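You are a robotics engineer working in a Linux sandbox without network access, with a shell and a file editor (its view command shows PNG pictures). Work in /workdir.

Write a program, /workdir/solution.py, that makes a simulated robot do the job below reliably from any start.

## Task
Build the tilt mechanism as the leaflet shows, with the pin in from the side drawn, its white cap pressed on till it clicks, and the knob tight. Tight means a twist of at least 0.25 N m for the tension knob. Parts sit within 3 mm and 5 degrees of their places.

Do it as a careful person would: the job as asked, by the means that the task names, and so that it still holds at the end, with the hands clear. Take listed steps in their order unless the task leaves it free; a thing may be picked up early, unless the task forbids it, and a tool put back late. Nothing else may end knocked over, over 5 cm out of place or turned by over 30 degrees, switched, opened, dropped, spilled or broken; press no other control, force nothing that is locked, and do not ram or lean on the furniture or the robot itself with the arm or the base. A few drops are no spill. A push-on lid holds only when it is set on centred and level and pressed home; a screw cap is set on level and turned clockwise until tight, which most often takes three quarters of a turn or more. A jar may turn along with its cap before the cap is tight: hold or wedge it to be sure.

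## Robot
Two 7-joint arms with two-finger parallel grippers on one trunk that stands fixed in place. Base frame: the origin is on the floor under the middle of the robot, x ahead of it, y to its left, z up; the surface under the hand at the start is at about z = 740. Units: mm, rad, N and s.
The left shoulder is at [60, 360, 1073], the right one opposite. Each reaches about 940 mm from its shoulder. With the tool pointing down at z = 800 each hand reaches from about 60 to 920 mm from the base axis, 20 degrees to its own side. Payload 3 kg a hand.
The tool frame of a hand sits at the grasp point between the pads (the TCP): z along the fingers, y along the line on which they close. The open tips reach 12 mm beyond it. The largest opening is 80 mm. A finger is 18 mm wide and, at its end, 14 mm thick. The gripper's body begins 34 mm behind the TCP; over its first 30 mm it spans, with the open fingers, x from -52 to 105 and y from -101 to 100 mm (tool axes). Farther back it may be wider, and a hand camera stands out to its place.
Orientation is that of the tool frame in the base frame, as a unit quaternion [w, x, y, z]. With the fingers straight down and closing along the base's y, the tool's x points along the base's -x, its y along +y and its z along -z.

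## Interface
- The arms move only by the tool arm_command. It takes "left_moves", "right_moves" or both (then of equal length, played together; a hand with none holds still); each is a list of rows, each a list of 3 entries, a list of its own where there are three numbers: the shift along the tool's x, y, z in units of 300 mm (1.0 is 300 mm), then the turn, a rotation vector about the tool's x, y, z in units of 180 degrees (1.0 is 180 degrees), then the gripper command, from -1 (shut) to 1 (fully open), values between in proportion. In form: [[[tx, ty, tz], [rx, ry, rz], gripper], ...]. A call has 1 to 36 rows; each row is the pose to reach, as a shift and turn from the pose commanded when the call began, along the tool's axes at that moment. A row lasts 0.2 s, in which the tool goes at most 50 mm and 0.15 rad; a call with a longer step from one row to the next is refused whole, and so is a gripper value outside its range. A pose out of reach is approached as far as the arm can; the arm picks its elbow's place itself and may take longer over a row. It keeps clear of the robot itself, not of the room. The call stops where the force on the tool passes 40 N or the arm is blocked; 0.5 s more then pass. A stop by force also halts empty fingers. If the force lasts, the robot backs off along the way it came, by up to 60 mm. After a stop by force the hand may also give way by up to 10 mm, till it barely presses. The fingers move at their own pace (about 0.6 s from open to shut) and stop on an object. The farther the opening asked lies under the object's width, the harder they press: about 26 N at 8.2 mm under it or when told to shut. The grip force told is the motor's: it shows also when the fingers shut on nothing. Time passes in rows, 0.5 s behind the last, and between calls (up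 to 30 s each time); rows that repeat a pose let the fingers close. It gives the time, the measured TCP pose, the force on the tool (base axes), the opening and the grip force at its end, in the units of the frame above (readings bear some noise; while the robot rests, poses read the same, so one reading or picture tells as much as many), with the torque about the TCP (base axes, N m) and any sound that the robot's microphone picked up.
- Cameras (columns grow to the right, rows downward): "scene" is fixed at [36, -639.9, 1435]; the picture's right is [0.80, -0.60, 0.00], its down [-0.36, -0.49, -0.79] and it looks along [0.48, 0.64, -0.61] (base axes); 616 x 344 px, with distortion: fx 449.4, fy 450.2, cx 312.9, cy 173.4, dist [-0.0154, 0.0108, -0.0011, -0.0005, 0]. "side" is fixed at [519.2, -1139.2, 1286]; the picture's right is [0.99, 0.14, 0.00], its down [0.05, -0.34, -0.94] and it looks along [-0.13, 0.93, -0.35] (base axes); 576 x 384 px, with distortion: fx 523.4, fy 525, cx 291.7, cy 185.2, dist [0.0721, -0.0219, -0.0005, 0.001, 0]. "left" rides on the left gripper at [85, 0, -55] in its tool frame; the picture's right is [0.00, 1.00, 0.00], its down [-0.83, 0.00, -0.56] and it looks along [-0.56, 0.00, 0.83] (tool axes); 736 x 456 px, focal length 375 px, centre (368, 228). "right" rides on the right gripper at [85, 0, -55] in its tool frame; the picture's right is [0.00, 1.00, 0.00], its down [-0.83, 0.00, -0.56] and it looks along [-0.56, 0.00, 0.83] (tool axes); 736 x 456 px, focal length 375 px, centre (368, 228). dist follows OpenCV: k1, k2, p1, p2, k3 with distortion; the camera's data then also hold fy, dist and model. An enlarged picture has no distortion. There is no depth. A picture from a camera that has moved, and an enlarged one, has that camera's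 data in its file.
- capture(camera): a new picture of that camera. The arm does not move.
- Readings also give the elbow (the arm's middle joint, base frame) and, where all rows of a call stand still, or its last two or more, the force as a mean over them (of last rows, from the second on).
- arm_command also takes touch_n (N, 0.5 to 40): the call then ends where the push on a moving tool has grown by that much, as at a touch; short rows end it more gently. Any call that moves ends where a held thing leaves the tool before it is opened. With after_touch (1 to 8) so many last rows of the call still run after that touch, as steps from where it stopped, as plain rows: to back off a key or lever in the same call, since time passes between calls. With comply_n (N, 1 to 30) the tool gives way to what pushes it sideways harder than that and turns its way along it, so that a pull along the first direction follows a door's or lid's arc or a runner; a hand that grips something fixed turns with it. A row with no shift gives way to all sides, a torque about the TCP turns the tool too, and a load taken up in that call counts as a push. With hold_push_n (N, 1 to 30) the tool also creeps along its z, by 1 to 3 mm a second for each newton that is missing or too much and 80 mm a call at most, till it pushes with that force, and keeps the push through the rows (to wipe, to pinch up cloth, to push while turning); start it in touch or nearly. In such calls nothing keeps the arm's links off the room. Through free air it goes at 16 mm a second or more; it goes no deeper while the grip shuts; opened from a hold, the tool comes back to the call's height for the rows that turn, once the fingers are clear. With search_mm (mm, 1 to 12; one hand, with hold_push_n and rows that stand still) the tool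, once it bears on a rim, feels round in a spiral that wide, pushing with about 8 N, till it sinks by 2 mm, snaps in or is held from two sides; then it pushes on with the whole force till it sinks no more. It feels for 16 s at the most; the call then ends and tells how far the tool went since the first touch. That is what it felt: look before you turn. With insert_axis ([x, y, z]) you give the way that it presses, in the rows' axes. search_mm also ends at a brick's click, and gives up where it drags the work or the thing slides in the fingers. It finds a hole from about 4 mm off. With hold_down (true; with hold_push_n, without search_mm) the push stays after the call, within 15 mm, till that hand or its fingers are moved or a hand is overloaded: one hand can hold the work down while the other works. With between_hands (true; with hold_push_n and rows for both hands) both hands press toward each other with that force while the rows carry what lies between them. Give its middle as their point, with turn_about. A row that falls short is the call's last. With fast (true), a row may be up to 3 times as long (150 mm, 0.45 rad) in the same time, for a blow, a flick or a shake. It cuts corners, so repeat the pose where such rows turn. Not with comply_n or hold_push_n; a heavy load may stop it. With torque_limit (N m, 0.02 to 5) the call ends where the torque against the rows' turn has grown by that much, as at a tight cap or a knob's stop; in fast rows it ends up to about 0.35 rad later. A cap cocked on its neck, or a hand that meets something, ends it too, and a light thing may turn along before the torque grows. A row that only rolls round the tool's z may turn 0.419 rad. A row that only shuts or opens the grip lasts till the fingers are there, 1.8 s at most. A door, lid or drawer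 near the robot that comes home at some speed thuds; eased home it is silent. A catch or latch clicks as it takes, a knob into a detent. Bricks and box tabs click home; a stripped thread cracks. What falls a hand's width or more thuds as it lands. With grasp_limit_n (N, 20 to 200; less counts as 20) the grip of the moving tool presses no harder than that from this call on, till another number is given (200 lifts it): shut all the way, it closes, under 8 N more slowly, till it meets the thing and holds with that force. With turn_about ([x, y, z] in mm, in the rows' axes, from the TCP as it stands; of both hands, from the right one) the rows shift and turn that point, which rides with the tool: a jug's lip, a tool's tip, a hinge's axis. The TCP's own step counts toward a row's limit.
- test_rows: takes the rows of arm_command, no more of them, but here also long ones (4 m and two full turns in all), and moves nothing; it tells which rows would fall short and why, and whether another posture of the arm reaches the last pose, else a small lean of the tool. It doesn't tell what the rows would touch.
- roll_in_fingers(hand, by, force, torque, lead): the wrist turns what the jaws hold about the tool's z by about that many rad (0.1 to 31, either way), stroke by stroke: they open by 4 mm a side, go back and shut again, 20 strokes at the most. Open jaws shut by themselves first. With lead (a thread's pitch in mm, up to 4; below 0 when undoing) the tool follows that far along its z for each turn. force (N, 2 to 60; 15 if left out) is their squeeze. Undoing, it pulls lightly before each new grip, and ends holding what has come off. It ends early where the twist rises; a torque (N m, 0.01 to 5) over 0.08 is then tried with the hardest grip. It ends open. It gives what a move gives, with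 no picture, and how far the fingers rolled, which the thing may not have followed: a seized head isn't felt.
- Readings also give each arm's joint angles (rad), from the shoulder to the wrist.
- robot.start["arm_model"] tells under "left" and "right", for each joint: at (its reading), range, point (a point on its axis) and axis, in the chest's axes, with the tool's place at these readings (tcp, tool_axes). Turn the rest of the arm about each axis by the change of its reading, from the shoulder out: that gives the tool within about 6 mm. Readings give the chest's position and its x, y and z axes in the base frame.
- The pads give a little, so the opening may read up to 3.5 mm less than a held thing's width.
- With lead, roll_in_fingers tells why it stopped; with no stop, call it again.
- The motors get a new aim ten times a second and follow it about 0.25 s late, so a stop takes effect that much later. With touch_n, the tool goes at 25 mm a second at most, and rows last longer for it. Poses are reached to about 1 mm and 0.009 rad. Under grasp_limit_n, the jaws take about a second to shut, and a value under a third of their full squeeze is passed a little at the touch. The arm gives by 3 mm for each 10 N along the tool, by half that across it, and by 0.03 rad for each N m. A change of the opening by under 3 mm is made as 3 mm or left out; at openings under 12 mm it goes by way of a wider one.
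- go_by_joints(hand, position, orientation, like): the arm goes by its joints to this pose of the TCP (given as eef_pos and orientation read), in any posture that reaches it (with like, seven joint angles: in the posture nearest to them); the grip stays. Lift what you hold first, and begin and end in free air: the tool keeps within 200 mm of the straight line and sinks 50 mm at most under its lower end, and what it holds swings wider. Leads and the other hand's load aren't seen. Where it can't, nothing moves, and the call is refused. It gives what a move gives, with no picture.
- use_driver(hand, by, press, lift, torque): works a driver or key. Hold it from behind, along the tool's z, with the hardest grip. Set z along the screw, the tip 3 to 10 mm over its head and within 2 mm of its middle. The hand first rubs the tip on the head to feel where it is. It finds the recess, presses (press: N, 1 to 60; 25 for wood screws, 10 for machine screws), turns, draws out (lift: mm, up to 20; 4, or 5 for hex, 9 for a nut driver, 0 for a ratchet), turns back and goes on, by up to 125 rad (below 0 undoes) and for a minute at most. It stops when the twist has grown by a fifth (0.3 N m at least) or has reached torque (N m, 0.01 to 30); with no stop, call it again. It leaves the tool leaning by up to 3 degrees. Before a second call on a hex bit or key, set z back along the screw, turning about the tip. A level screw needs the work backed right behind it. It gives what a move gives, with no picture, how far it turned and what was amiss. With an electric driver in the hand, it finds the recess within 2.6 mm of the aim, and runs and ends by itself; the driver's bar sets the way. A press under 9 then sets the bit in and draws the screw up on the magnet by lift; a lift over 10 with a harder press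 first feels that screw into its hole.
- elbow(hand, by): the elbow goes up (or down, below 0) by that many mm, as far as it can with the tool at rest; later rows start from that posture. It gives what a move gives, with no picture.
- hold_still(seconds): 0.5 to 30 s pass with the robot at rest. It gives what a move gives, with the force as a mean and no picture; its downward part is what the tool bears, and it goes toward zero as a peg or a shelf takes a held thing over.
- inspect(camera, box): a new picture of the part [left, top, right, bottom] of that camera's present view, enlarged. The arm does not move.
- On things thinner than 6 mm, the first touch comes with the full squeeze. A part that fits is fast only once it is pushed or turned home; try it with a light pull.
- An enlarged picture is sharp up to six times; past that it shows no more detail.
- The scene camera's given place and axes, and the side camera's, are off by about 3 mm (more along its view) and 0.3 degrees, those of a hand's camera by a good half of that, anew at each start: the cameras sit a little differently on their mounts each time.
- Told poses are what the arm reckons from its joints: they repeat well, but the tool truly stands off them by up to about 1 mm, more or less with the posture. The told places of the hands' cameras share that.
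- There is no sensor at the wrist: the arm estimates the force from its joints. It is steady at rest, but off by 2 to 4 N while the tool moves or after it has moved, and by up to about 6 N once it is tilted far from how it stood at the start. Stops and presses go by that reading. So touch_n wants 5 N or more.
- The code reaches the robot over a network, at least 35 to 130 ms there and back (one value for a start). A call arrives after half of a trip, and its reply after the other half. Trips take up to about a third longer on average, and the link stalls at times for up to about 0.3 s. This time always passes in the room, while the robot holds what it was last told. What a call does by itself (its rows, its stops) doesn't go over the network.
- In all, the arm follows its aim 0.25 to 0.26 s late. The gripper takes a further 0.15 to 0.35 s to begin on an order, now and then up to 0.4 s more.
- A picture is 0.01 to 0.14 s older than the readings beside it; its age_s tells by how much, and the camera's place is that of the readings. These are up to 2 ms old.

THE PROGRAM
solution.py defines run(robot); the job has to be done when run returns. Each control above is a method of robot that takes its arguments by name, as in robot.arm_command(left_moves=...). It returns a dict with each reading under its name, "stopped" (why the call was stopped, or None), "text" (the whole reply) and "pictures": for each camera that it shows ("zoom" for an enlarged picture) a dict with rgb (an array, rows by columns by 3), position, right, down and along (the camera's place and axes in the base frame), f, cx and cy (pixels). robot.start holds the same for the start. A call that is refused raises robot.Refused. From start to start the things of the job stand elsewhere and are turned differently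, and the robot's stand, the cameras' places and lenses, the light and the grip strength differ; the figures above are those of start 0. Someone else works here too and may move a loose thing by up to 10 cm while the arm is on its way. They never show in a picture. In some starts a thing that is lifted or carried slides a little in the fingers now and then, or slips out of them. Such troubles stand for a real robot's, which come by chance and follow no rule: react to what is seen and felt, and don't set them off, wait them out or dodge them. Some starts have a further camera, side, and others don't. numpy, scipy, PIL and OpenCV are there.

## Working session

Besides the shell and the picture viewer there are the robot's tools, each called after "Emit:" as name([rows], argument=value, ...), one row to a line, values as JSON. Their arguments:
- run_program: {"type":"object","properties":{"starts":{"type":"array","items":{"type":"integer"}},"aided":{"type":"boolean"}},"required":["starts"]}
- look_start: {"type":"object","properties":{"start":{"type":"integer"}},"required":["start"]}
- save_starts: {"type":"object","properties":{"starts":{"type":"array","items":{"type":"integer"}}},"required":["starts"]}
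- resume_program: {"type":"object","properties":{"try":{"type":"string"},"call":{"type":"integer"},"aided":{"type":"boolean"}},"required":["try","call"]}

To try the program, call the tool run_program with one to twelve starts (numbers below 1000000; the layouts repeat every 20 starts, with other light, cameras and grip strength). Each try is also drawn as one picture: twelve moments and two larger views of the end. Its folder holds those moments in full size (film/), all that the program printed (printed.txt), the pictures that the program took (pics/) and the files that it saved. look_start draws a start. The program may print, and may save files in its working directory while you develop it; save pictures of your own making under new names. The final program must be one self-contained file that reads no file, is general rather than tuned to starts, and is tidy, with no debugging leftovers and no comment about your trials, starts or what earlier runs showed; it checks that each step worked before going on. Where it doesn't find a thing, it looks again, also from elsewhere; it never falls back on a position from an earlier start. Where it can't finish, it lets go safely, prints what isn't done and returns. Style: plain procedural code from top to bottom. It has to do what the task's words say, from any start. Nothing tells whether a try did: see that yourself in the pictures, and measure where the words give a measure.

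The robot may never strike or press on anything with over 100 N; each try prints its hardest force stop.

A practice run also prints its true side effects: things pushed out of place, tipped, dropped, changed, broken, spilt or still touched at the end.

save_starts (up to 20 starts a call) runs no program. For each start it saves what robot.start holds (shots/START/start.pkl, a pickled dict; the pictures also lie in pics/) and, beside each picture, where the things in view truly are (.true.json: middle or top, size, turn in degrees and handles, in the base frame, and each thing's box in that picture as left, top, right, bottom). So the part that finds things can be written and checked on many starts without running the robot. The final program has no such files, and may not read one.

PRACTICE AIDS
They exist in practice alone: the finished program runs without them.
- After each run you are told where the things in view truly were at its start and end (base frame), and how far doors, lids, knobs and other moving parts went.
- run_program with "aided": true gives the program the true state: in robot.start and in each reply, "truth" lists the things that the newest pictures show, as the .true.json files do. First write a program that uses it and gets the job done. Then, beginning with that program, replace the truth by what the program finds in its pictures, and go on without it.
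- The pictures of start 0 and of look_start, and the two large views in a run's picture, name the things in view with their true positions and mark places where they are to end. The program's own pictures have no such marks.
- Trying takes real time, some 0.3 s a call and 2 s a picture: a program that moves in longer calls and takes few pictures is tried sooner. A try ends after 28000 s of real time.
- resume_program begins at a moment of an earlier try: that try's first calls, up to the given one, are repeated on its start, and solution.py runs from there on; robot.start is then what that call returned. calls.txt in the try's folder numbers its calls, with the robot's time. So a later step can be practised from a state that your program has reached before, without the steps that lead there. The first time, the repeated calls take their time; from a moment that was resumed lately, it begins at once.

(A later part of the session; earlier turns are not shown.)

View /tmp/m.jpg

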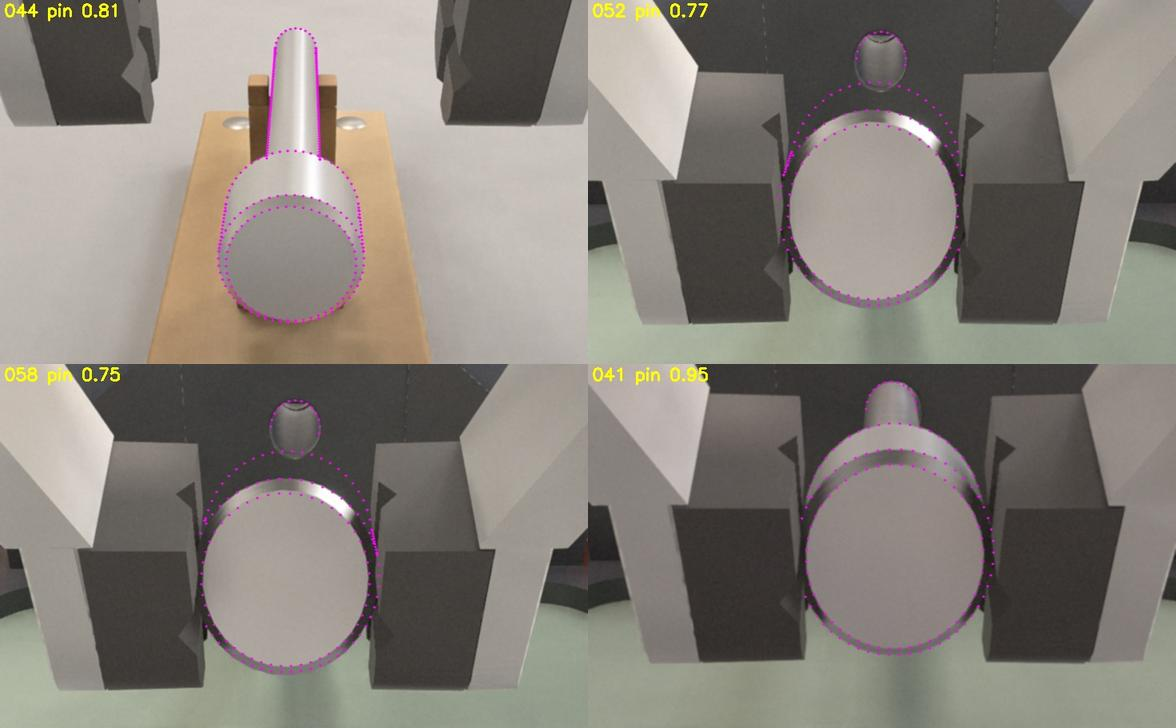

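```bash
cd /workdir && wc -l p?_*.py && cat p5_job.py
```

```text
  296 p1_geom.py
  146 p2_parts.py
  186 p3_arm.py
  433 p4_find.py
  742 p5_job.py
 1803 total


# ---------------------------------------------------------------- planning

OVER_ALL = TABLE + MAT + BOLT_TOP + 27      # at this height an empty hand is clear of every part
JAW_ROOM, TIGHT_ROOM = 14, 4                # the jaws open this much wider than a part; less where it is tight
DETOUR = 9                                  # the cost of setting a part down on its way


def obstacles(but=None):
    """Points on the leaflet, on the things, and under their tops, since a hand has to come down past those."""
    points = np.concatenate([cloud(shape, T) for shape, T in things(but)] + [np.zeros((0, 3))])
    under = [points[points[:, 2] > TABLE + 20 + by][::2] - (0, 0, by) for by in range(12, 72, 12)]
    return np.concatenate([state.leaflet, points, *under])


def clearance(T, boxes, points):
    """The distance, up to 20 mm, from boxes in the frame T to the nearest of the points; below 0 for one within."""
    p = apply(inv(T), points)
    p = p[((p > boxes[:, ::2].min(0) - 20) & (p < boxes[:, 1::2].max(0) + 20)).all(1), None]
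    beyond = np.maximum(boxes[:, ::2] - p, p - boxes[:, 1::2])
    return (length(np.maximum(beyond, 0)) + np.minimum(beyond.max(2), 0)).min(initial=20)


def corners(T, boxes):
    """The corners of boxes in the frame T."""
    return apply(T, boxes[:, list(product((0, 1), (2, 3), (4, 5)))].reshape(-1, 3))


def grasp_boxes(width, room=JAW_ROOM):
    return hand_boxes(width, width + room)


def off_ground(T, boxes):
    """The tool pose, raised as far as it takes to keep the boxes round the hand off the ground."""
    return shifted(T, (0, 0, max(0, depth(corners(T, boxes)) + 1.2)))


def rest_pose(hand):
    return down((540, state.places["mat"][0][1, 3] + SIDE[hand] * 380, 1050))


def is_over(hand, T):
    return apart(tool(hand), at_height(T, tool(hand)[2, 3])) < 30


def effort(hand, T, boxes, points):
    """The cost of a tool pose. It grows with a lack of room, a turned wrist, a far reach and failed tries there."""
    middle, underside = wrist(hand, T)
    stretch, sideways = length(middle - SHOULDER[hand]), abs(middle[1] - state.places["mat"][0][1, 3])
    if stretch > 705 or underside < TABLE + 50 or length((T - rest_pose(OTHER[hand]))[:2, 3]) < 230:
        return np.inf
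    raised = off_ground(T, boxes)
    gap = clearance(raised, boxes, points)
    room = 4 * max(0, 1 - gap / 16) ** 2 + 6 * (gap < 2) + 6 * max(0, 1.5 - gap) + (apart(raised, T) / 5) ** 4
    reach = 0.15 * wrist_turn(hand, T)[1] ** 2 + (stretch / 700) ** 8 + (max(0, sideways - 425) / 20) ** 2
    tries = sum(apart(T, old) < 20 for old in state.tried)
    return room + reach + 4 * tries + apart(tool(hand), T) / 1000 - 1.5 * is_over(hand, T)


def easiest(hand, poses, boxes, points, extra=0):
    """The cost and the number of the best of some tool poses. A wrist that is nearly straight is apt to flip over."""
    costs, best = np.add([effort(hand, T, boxes, points) for T in poses], extra), (np.inf, 0)
    for k in np.argsort(costs):
        if costs[k] >= best[0]:
            break
        q = posture(hand, poses[k])
        if q is not None and posture(hand, shifted(poses[k], (0, 0, 110))) is not None:
            best = min(best, (costs[k] + 2 * max(0, 1 - q[5] * np.cos(q[4]) / 0.3) * min(1, abs(q[4])), k))
    return best


def cheapest(plans):
    return min(plans, key=lambda plan: plan.cost, default=SimpleNamespace(cost=np.inf))


def best_turn(hand, name, place, grip, room, points):
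    """The cost of a grip on a part at a place, in the best of the turns that leave the part the same, and that grip."""
    part = PARTS[name]
    cost, k = easiest(hand, [place @ fold @ grip for fold in part.folds], grasp_boxes(part.width, room), points)
    return cost, part.folds[k] @ grip


def arrival(name, place, target, grips, hands):
    """The least cost of holding a part at the target, once it has left its place."""
    points = obstacles(but=place)
    return min(best_turn(hand, name, target, grip, JAW_ROOM, points)[0] for hand in hands for grip in grips)


def plan_grasp(name, place, target, grips, hands):
    """The best way to take an upright part from its place to the target (None: anywhere)."""
    points, plans = obstacles(but=place), []
    upright = place[2, 2] > (0.8 if name in ("plate", "housing", *CRADLES) else 0.97)
    for hand, (rank, grip) in product(hands, enumerate(grips)) if upright else ():
        cost, turned = best_turn(hand, name, place, grip, TIGHT_ROOM, points)
        if target is not None and cost < np.inf:
            cost += best_turn(hand, name, target, grip, JAW_ROOM, points)[0]
        plans.append(SimpleNamespace(cost=cost + 0.4 * rank, hand=hand, place=place, grip=turned, point=HUBS[name],
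                                     width=PARTS[name].width, ready=target is not None, last_tilt=None))
    return cheapest(plans)


def jaw_yaws(name, place, axis, on_ends):
    """The yaws at which the jaws can close on a part whose axis is given, each with a skew that may be added."""
    if abs(axis[2]) < 0.88:
        return product(np.arctan2(axis[1], axis[0]) + np.array([0, PI]) + PI / 2 * on_ends, (0, -0.35, 0.35))
    return product(yaw_of(place) + np.array([-PI / 2, PI / 2]) if name == "housing" else np.arange(24) * PI / 12, [0])


def righting_grasps(name, place, point, width, on_ends):
    """Tool poses that take a part at a point, each with the tilt of the hand that then turns the part toward upright,
    and the cost of that. Jaws on its ends can only carry it elsewhere."""
    axis = place[:3, 0 if name in CRADLES else 2]
    pitches = np.arange(-1, 3) * (PI if name in ("stop", "spring", *CRADLES) else 2 * PI)      # that count as upright
    if name == "cover" and axis[2] < -0.7:      # too far for one turn of the hand: it is laid on its side first
        pitches = np.r_[pitches + PI / 2 + COVER_SLOPE, pitches - PI / 2 - COVER_SLOPE]
    tilts, offsets = (-0.55, -0.4, -0.2, 0, 0.3, 0.6, 0.9), list(product((0, -5, 5), [0], (0, -7)))
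    for (yaw, skew), tilt, offset in product(jaw_yaws(name, place, axis, on_ends), tilts, offsets):
        pitch = np.arctan2(axis[:2] @ (np.cos(yaw), np.sin(yaw)), axis[2]) - PI / 2 * (name in CRADLES)
        wanted = tilt - pitch * (not on_ends) + pitches
        left_over = np.abs(wanted - np.clip(wanted, -0.55, 1.2))
        last = np.clip(wanted[left_over.argmin()], -0.55, 1.2)
        aimed = down(apply(place, point), yaw + skew, tilt)
        grasp = off_ground(aimed @ pose(offset), grasp_boxes(width))
        cost = 3 * left_over.min() + 3 * max(0, last - 1) + 0.3 * abs(last) + (apart(grasp, aimed) / 10) ** 4
        yield grasp, last, cost + length(offset) / 4 + 25 * abs(skew) + on_ends * (7 + 100 * axis[2] ** 2)


def plan_righting(name, place):
    """The best way to take a part, however it lies, and set it down more upright."""
    points, plans = obstacles(but=place), []
    for hand, (point, width, on_ends) in product(SIDE, HOLDS[name]):
        grasps, lasts, extra = zip(*righting_grasps(name, place, point, width, on_ends))
        cost, k = easiest(hand, grasps, grasp_boxes(width, TIGHT_ROOM), points, extra)
        plans.append(SimpleNamespace(cost=cost, hand=hand, place=place, grip=inv(place) @ grasps[k], point=point,
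                                     width=width, ready=False, last_tilt=lasts[k]))
    return cheapest(plans)


def plan_detour(name, place, target, grips, hands):
    """The best way to take a part that is to be set down once on its way to the target."""
    plan = plan_grasp(name, place, None, PARTS[name].grips, SIDE)
    if name != "plate":
        plan = cheapest([plan, plan_righting(name, place)])
    plan.cost += DETOUR + arrival(name, place, target, grips, hands)
    return plan


def plan_pick(name, target, grips, hands):
    """The best way to take a part to the target, straight or by a detour. One that lies in the way there goes first."""
    places = [T for T in locate(name) if length((T - target)[:2, 3]) < 45] or locate(name)
    plan = cheapest(plan_grasp(name, place, target, grips, hands) for place in places)
    if plan.cost > DETOUR:
        plan = cheapest([plan] + [plan_detour(name, place, target, grips, hands) for place in places])
    if plan.cost == np.inf:
        state.places[name] = []
        raise Setback(f"neither hand can take the {name}")
    return plan


def free_places(name, lean):
    """Poses on the bare table beside the mat where a part that leans so has room, the nearest to the mat first."""
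    mat, near = state.places["mat"][0], cKDTree(obstacles()[:, :2])
    spots = [(x, y) for x in range(-170, 71, 30) for y in range(-420, 421, 30)]
    for spot in sorted(spots, key=lambda spot: length(np.add(spot, (60, 0)))):
        for yaw in YAWS:
            T = resting(name, flat(*(mat[:2, 3] + spot), 0, yaw) @ lean @ pose(-MIDDLES[name]))
            outline = cloud(SHAPES[name], T)[::3]
            off_mat = (np.abs(apply(inv(mat), outline)[:, :2]) > (138, 118)).any(1).all()
            if off_mat and near.query(outline[:, :2])[0].min() > 25:
                yield T


def work_place():
    """Where the plate is to stand: on the mat, bolt end away, with room round it and in both arms' reach."""
    mat, near = state.places["mat"][0], cKDTree(obstacles(but=next(iter(state.places["plate"]), None))[:, :2])
    outline = trace(SHAPES["plate"][0]["section"], 0, 6)[:, :2]
    sides = np.array([(x, y) for x in (-30, 0, 30) for y in (-90, -60, 60, 90)])

    def cost(at):
        gaps = np.array([near.query(at + points)[0].min() for points in (outline, sides)])
        far = [length(at + (BOLT_X, 0) - shoulder[:2]) - 740 for shoulder in SHOULDER.values()]
        return length(at - mat[:2, 3]) + 3 * max(0, *far) + np.maximum(0, 25 - gaps) ** 2 @ (1, 0.3)
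    spots = [mat[:2, 3] + (x, y) for x in range(-66, 31, 6) for y in range(-60, 61, 6)]
    return flat(*min(spots, key=cost), TABLE + MAT)


# ---------------------------------------------------------------- carrying

def rise(hand, z):
    if tool(hand)[2, 3] < z - 3:
        go(hand, at_height(tool(hand), z), 6)


def straighten(hand):
    """Bring an arm whose elbow or wrist has drifted round back into its usual posture, high above the work."""
    q = state.reading[hand + "_joint angles"]
    if abs(q[2]) < 0.6 and abs(q[4]) < 2:
        return
    high = at_height(tool(hand), max(950, tool(hand)[2, 3]))
    move({hand: high})
    goal = next(T for T in (high, down(high[:3, 3]), rest_pose(hand)) if posture(hand, T) is not None)
    with suppress(Setback):
        call("go_by_joints", hand=hand, position=list(goal[:3, 3]), like=list(posture(hand, goal)),
             orientation=list(np.roll(Rotation.from_matrix(goal[:3, :3]).as_quat(), 1)))
    check_hold(hand)


def clear_height(hand, T, points):
    """The least height at which the hand passes a pose: over everything if it is empty, else low over what is there."""
    bodies, z = [(np.eye(4), hand_boxes(0, 80))], OVER_ALL
    if hand in state.held:
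        held = state.held[hand]
        bodies.append((held.pose, BOUNDS[held.name].reshape(1, 6)))
        z = T[2, 3] + TABLE + 22 - min(corners(T @ at, boxes)[:, 2].min() for at, boxes in bodies)
    while z < 1060 and min(clearance(at_height(T, z) @ at, boxes, points) for at, boxes in bodies) < 12:
        z += 6
    return z + state.headroom


def travel(hand, goal):
    """Go across to the goal, or to the least clear height above it, rising where something is in the way."""
    straighten(hand)
    points, poses = obstacles(), [tool(hand)] + way(hand, tool(hand), goal, 22 if hand in state.held else 36)
    z = np.array([clear_height(hand, T, points) for T in poses])
    end = at_height(goal, max(z[-1], goal[2, 3]))
    z[0], z[-1] = max(z[0], tool(hand)[2, 3]), end[2, 3]
    z = np.max([z, np.r_[z[1:], 0], np.r_[0, z[:-1]]], 0)
    z = np.minimum(np.maximum.accumulate(z), np.maximum.accumulate(z[::-1])[::-1])
    z = [np.max(z - 24 * np.abs(np.arange(len(z)) - k)) for k in range(len(z))]
    rise(hand, z[0])
    stopped = follow({hand: [at_height(T, height) for T, height in zip(poses[1:], z[1:])]})
    if stopped:
        state.headroom = min(state.headroom + 30, 60)
        raise Setback(f"the {hand} hand was stopped on its way: {stopped}")
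    straighten(hand)
    if apart(tool(hand), end) > 6:
        go(hand, end, 6, 20)


def rest(hand):
    if apart(tool(hand), rest_pose(hand)) > 10:
        travel(hand, rest_pose(hand))


def approach(hand, goal):
    """Travel to the goal with the other hand out of the way; where this one blocks the other, it gives way first."""
    try:
        rest(OTHER[hand])
    except Setback:
        rest(hand)
        rest(OTHER[hand])
    travel(hand, goal)


def forget(name, place):
    state.places[name] = [old for old in state.places[name] if old is not place]


def hover_over(name, target, grips, hands):
    """Bring a hand over a part, and see that it is there. Tells the plan for taking it."""
    for looks_taken in range(7):
        plan = plan_pick(name, target, grips, hands)
        hand, grasp = plan.hand, plan.place @ plan.grip
        if looks_taken and is_over(hand, grasp):
            return plan
        state.jaws[hand] = 80.0
        state.tried.append(grasp)
        approach(hand, grasp)
        state.tried.pop()
        if in_sight(camera_view(hand), apply(plan.place, MIDDLES[name]) - (0, 0, 15)):
            T, share = see(hand, name, plan.place, 2.5, spin=0.04, starts=LOOKS[name].alike, reach=5)
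            forget(name, plan.place)
            if share > sure(name):
                state.places[name].append(settled(name, T))
        notice(hand)
    raise Setback(f"the {name} does not stay in its place")


def pick_up(name, target, grips, hands):
    """Take a part, if possible in a grip in which it can reach the target. Tells the hand."""
    plan = hover_over(name, target, grips, hands)
    hand, width, grasp = plan.hand, plan.width, off_ground(plan.place @ plan.grip, grasp_boxes(plan.width))
    room = JAW_ROOM if clearance(grasp, grasp_boxes(width), obstacles(but=plan.place)) > 2 else TIGHT_ROOM
    state.tried.append(plan.place @ plan.grip)
    set_jaws(hand, width + room)
    creep(hand, shifted(grasp, 28 * ((0, 0, 1) - grasp[2, 1] * grasp[:3, 1])))
    T, share = see(hand, name, plan.place)
    if share < sure(name) - 0.05 or apart(T, plan.place) > 10:
        forget(name, plan.place)
        raise Setback(f"the {name} is not under the hand")
    T = settled(name, T)
    moved = shifted(plan.place @ plan.grip, apply(T, plan.point) - apply(plan.place, plan.point))
    grasp = off_ground(moved if abs(T[2, 2]) < 0.97 else T @ plan.grip, grasp_boxes(width))
    if name in CRADLES:
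        set_jaws(hand, width + TIGHT_ROOM)      # the fingers pass over the lugs of a cradle, not beside them
    move({hand: grasp}, 10, touch_n=8)
    if apart(tool(hand), grasp) > 5.5:
< truncated lines 306-399 >
..."the plate does not stand where it should")


def short_of(name, seat, by):
    """The pose of a part that has this far to go to its seat."""
    return plate() @ seat @ pose((-by, 0, 0) if name in CRADLES else (0, 0, by))


def still_to_go(name, seat, T):
    """How far a part at pose T has to go to its seat, and how far it is off the line that leads there."""
    x, y, z = (inv(plate() @ seat) @ T)[:3, 3]
    return (-x, np.hypot(y, z)) if name in CRADLES else (z, np.hypot(x, y))


def held_short(hand, seat):
    """How far the held part has to go to its seat."""
    return still_to_go(state.held[hand].name, seat, tool(hand) @ state.held[hand].pose)[0]


def tool_short_of(hand, seat, by):
    return short_of(state.held[hand].name, seat, by) @ inv(state.held[hand].pose)


def has_shifted(held):
    """Whether a part sits in the fingers far otherwise than it was taken, a turn about its own upright aside."""
    taken = held.taken @ flat(0, 0, 0, yaw_of(inv(held.taken) @ held.pose))
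    return (np.abs(six(held.pose @ inv(taken))) > (7, 7, 7, 0.2, 0.2, 0.2)).any()


def go_round(hand, goal, seat):
    """Come up beside a peg, so that nothing is carried over the gap between the cheeks, where the fingers can't go."""
    end, side = np.sign(seat[0, 3]), np.sign(apply(inv(plate()), tool(hand)[:3, 3])[1])
    beside = shifted(goal, plate()[:3, :2] @ (15 * end, 85 * side) + (0, 0, 10))
    if easiest(hand, [beside], grasp_boxes(0, 0), state.leaflet)[0] < DETOUR:
        approach(hand, beside)


def line_up(hand, seat):
    """Bring the held part in line with its seat, a little before it meets anything. Tells the seat as aimed at."""
    held = state.held[hand]
    folds, back = PARTS[held.name].folds, PARTS[held.name].entry + 12
    to_go, aside = still_to_go(held.name, seat, tool(hand) @ held.pose)
    if aside < 6 and -3 < to_go < back - 3:
        way_out = (short_of(held.name, seat, back) - short_of(held.name, seat, to_go))[:3, 3]
        go(hand, shifted(tool(hand), way_out), 6, 10)
    poses = [tool_short_of(hand, seat @ fold, 0) for fold in folds]
    cost, k = easiest(hand, poses, grasp_boxes(held.width), obstacles())
    seat, held.ready = seat @ folds[k], cost < np.inf
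    if not held.ready:
        raise Setback(f"the {hand} hand can't bring the {held.name} to its place")
    if held.name == "stop" and aside > 100:
        go_round(hand, tool_short_of(hand, seat, back), seat)
    if apart(tool(hand), tool_short_of(hand, seat, back)) > 25:
        if is_over(hand, tool_short_of(hand, seat, back)):
            check_plate(hand)
        approach(hand, tool_short_of(hand, seat, back))
    for _ in range(3):
        check_plate(hand)
        held.ready = check_grip(hand) and not has_shifted(held)
        if not held.ready:
            raise Setback(f"the {held.name} has shifted in the fingers")
        if apart(tool(hand), tool_short_of(hand, seat, back)) < 10:
            break
        creep(hand, at_height(tool_short_of(hand, seat, back), tool(hand)[2, 3]), 6)
        creep(hand, tool_short_of(hand, seat, back))
    return seat


def lower_onto(hand, seat):
    """Lower the held part over its peg or the bolt, down to its seat."""
    name = state.held[hand].name
    part = PARTS[name]
    for nudge in NUDGES:
        aim = pose((*nudge, 0)) @ line_up(hand, seat)
        creep(hand, tool_short_of(hand, aim, part.entry + 3), 0.8)
        for push in (8, 16):
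            move({hand: tool_short_of(hand, aim, part.drop - 1.5)}, 10, touch_n=push)
            if held_short(hand, aim) < part.drop + 2:
                return
            if held_short(hand, aim) > part.entry - 4:
                break
    state.held[hand].ready = False
    back_off(hand, f"the {name} does not go on")


def see_seated(hand, name, seat):
    """The pose of a part that should be in its seat or on the way in, and how well it matches."""
    try:
        check_plate(hand)
    except Setback:
        approach(hand, locate("plate")[0] @ down(seat[:3, 3] + (0, 0, 70)))
        check_plate(hand)
    T, share = see(hand, name, plate() @ seat, tilt=0.03)
    if share > sure(name):
        return T, share
    on_the_way = [inv(plate() @ seat) @ short_of(name, seat, by) for by in np.arange(0, PARTS[name].entry + 6, 6)]
    return max((T, share), see(hand, name, plate() @ seat, 3, 0.1, starts=on_the_way, reach=6), key=lambda m: m[1])


def check_seated(hand, name, seat, last):
    """Look whether a part that left the fingers at pose last is in its seat; if it isn't, it counts as loose again."""
    seat = seat @ flat(0, 0, 0, yaw_of(inv(plate() @ seat) @ last) * (len(PARTS[name].folds) > 1))
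    state.built.append((name, seat))
    try:
        T, share = see_seated(hand, name, seat)
    finally:
        state.built.pop()
    off = six(inv(plate() @ seat) @ T)
    if share < sure(name) - 0.1 or length(off[:3]) > 3 or length(off[3:5]) > 0.08:
        if share > sure(name):
            state.places[name].append(settled(name, T))
        raise Setback(f"the {name} is not in its seat")
    state.built.append((name, seat))


def is_built(name, seat):
    """Whether a part is in its seat already; one that slipped out of the fingers there may have gone into it."""
    locate("plate")
    hand, last = state.slipped.pop(name, (None, None))
    if hand and np.less(still_to_go(name, seat, last), (PARTS[name].entry + 120, 15)).all():
        check_seated(hand, name, seat, last)
    return any(kind == name and length((T - seat)[:2, 3]) < 10 for kind, T in state.built)


def stack(name, seat):
    """Fetch a part that goes on from above, and seat it."""
    if not is_built(name, seat):
        hand = fetch(name, short_of(name, seat, PARTS[name].drop))
        lower_onto(hand, seat)
        check_seated(hand, name, seat, let_go(hand))


def slide_in(hand, seat, stages, enough):
    """Push the held pin or cap toward its seat in stages, looking after each whether the plate gave way instead,
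    till it has no more than enough to go; then open the jaws. Tells where it was left."""
    held = state.held[hand]
    for sideways, up in NUDGES:
        aim = line_up(hand, seat) @ pose((0, sideways, up))
        outside = tool(hand)
        creep(hand, tool_short_of(hand, aim, PARTS[held.name].entry + 3.5), 0.8)
        try:
            for stage in stages:
                move({hand: tool_short_of(hand, aim, stage)}, 10, touch_n=9)
                check_plate(hand)
                if held_short(hand, aim) > stage + 3:
                    break
            if held_short(hand, aim) < enough:
                return let_go(hand)
        finally:
            if hand in state.held:
                go(hand, outside, 6, 10)
    raise Setback(f"the {held.name} does not slide to its place")


def fingertips_at(name, gap):
    """The tool pose with the shut fingertips this far behind the seated pin's head or the cap.
    The hands lean apart, so that both wrists have room."""
    lean = down((0, 0, 0), 0, -0.55 if name == "pin" else -0.33)
    return short_of(name, SEATS[name], gap - BOUNDS[name][0, 0]) @ lean @ pose((8.6, 0, -9.5))


def bring_fingertips(hand, name):
    """Set the shut fingertips against the pin's head or the cap."""
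    set_jaws(hand, 0, 20)
    if apart(tool(hand), fingertips_at(name, 0)) > 25:
        travel(hand, fingertips_at(name, 14))
        check_plate(hand)
        creep(hand, fingertips_at(name, 14))
        check_plate(hand)
    move({hand: fingertips_at(name, 0.3)}, 10, touch_n=8)


def insert_pin():
    """Push the pin from the left through cheeks and housing."""
    seat = SEATS["pin"]
    if not is_built("pin", seat):
        hand = fetch("pin", plate() @ seat, hands=["left"])
        last = slide_in(hand, seat, (PARTS["pin"].entry - 13, 30, 6, -0.5), 9)
        if still_to_go("pin", seat, last)[0] > 1.5:
            bring_fingertips(hand, "pin")
            go(hand, shifted(fingertips_at("pin", 5), (0, 0, 50)), 6, 20)
        check_seated(hand, "pin", seat, last)


def fit_cap():
    """Slide the cap on the pin's tip, and press head and cap together between the fingertips till it clicks."""
    seat = SEATS["cap"]
    if not is_built("cap", seat):
        line_up(fetch("cap", plate() @ seat, hands=["right"]), seat)
        bring_fingertips("left", "pin")
        state.clicked = False
        slide_in("right", seat, (0,), PARTS["cap"].entry - 6)
        state.built.append(("cap", seat))
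    bring_fingertips("left", "pin")
    bring_fingertips("right", "cap")
    inward = {hand: -SIDE[hand] * plate()[:3, 1] for hand in SIDE}
    for _ in range(14):
        squeeze = np.mean([-inward[hand] @ state.reading[hand + "_force"] for hand in SIDE])
        if state.clicked or abs(squeeze) > 33:
            break
        call("arm_command", **{hand + "_moves": [row(hand, pose(0.8 * inward[hand] @ tool(hand)[:3, :3]))] * 2
                               for hand in SIDE})
    move({hand: shifted(tool(hand), -15 * inward[hand]) for hand in SIDE}, 10)
    state.jaws.update(left=40, right=40)
    move({hand: shifted(tool(hand), (0, 0, 50)) for hand in SIDE}, 20)
    check_plate("right")
    T, share = see("right", "cap", plate() @ seat, tilt=0.03)
    if not state.clicked or share > sure("cap") and still_to_go("cap", seat, T)[0] > 2.5:
        state.clicked, state.slipped["cap"] = False, ("right", plate() @ state.built.pop()[1])
        raise Setback("the cap has not clicked home")


def straddle_knob(hand):
    """Put the open fingers on two opposite flats of the knob, in the middle of the wrist's range.
    Tells how far the knob has to go down its thread."""
    set_jaws(hand, 68)
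    if length((tool(hand) - plate() @ SEATS["knob"])[:2, 3]) > 12:
        approach(hand, plate() @ SEATS["knob"] @ down((0, 0, 60)))
    check_plate(hand)
    last = plate() @ state.built[-1][1]
    knob, share = see(hand, "knob", last, 2, 0.02, starts=LOOKS["knob"].alike, reach=5)
    if share < sure("knob") - 0.1:
        state.built.pop()
        state.slipped["knob"] = hand, last
        raise Setback("the knob is not seen on the bolt")
    state.built[-1] = "knob", inv(plate()) @ knob
    grasps = [level(knob) @ fold @ PARTS["knob"].grips[0] for fold in PARTS["knob"].folds]
    grasp = min(grasps, key=lambda T: abs(wrist_turn(hand, T)[1] - 0.5))
    creep(hand, grasp, 1.2)
    return (knob - plate())[2, 3] - KNOB_HOME_Z


def roll(hand, by):
    stopped = call("roll_in_fingers", hand=hand, by=by, force=20, torque=0.35, lead=THREAD_PITCH)["stopped"]
    state.jaws[hand] = min(80, opening(hand))
    state.built[-1] = "knob", inv(plate()) @ level(tool(hand) @ inv(PARTS["knob"].grips[0]))
    return stopped


def twists(hand, count):
    return np.array([call("hold_still", seconds=0.5)[hand + "_torque"][2] for _ in range(count)])


def tighten(hand):
    """Turn the straddled knob in small steps, bearing down to keep the plate still, till it is tight or the pads slide.
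    Tells whether it got tight. The reading swings between the twist at which the knob gives and lower ones,
    so the second highest counts."""
    unloaded, height, tight = twists(hand, 3).mean(), tool(hand)[2, 3], False
    set_jaws(hand, PARTS["knob"].width + 4)
    set_jaws(hand, 0, 20)
    set_jaws(hand, 0)
    push = float(np.clip(0.8 * state.reading[hand + "_finger_force"], 14, 22))
    for _ in range(7):
        rows = [row(hand, flat(0, 0, 0, angle)) for angle in (0, 0, 0.05, 0.1, 0.15, 0.15)]
        call("arm_command", hold_push_n=push, **{hand + "_moves": rows})
        tight = np.sort(twists(hand, 10))[-2] - unloaded > SURELY_TIGHT
        if tight or tool(hand)[2, 3] < height - 5:
            break
    set_jaws(hand, 68)
    rise(hand, OVER_ALL + 56)
    return tight


def fit_knob():
    """Set the knob on the bolt, run it down, and turn it, bearing down to keep the plate still, till it is tight."""
    if not is_built("knob", SEATS["knob"]):
        hand = state.turning_hand = fetch("knob", plate() @ SEATS["knob"], PARTS["knob"].grips[:1])
        lower_onto(hand, SEATS["knob"])
        state.built.append(("knob", inv(plate()) @ tool(hand) @ state.held.pop(hand).pose))
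        roll(hand, 2 * PI)
    hand = state.turning_hand
    for _ in range(8):
        to_turn = straddle_knob(hand) / THREAD_PITCH * 2 * PI
        if roll(hand, float(np.clip(to_turn + 3, 3, 16))) and to_turn < 14:
            break
    for _ in range(4):
        if straddle_knob(hand) > 2:
            raise Setback("the knob has not run down the bolt")
        if tighten(hand):
            return
    raise Setback("the knob does not get tight")


# ---------------------------------------------------------------- the job

def clear_hands():
    """After a setback, lift both hands off the work, and open those that are empty."""
    for hand in SIDE:
        try:
            if hand not in state.held and opening(hand) > 3:
                set_jaws(hand, max(opening(hand) + 4, state.jaws[hand]))
            rise(hand, clear_height(hand, tool(hand), obstacles()))
            if hand not in state.held:
                set_jaws(hand, 80)
        except Setback as why:
            print(why)


def attempt(what, step, *arguments):
    """Do a step, again after each setback or fault. Tells whether it worked."""
    state.headroom = 0
    for _ in range(12):
        try:
            step(*arguments)
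            return True
        except Exception as why:
            print(f"{what}: {why}")
            clear_hands()
    return False


def leave():
    """Put down what is still held, and take the hands away."""
    for hand in list(state.held):
        put_aside(hand)
    for hand in SIDE:
        if state.places["mat"]:
            rest(hand)


def begin(robot):
    vars(state).update(
        robot=robot, reading=robot.start, jaws={hand: 80.0 for hand in SIDE}, clicked=False, turning_hand="right",
        cameras={hand: SimpleNamespace(share=-1) for hand in SIDE}, grey={}, white=np.zeros(CELLS), mat_score=0,
        places={name: [] for name in LOOKS}, cradles={}, leaflet=np.zeros((0, 3)), held={}, slipped={}, built=[],
        tried=[])
    state.aim = {hand: tool(hand) for hand in SIDE}
    for hand in SIDE:
        calibrate(hand)


STEPS = [("finding the parts", survey, 3),
         ("placing the plate", place_plate),
         ("the first rubber stop", stack, "stop", SEATS["stops"][0]),
         ("the second rubber stop", stack, "stop", SEATS["stops"][1]),
         ("the housing", stack, "housing", SEATS["housing"]),
         ("the pin", insert_pin),
         ("the cap", fit_cap),
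         ("the cup", stack, "cup", SEATS["cup"]),
         ("the spring", stack, "spring", SEATS["spring"]),
         ("the cover", stack, "cover", SEATS["cover"]),
         ("the knob", fit_knob)]


def run(robot):
    begin(robot)
    steps = list(STEPS)
    while steps and attempt(*steps[0]):
        steps.pop(0)
    attempt("leaving", leave)
    print("Not done: " + ", ".join(step[0] for step in steps) if steps else "The tilt mechanism is built.")
```

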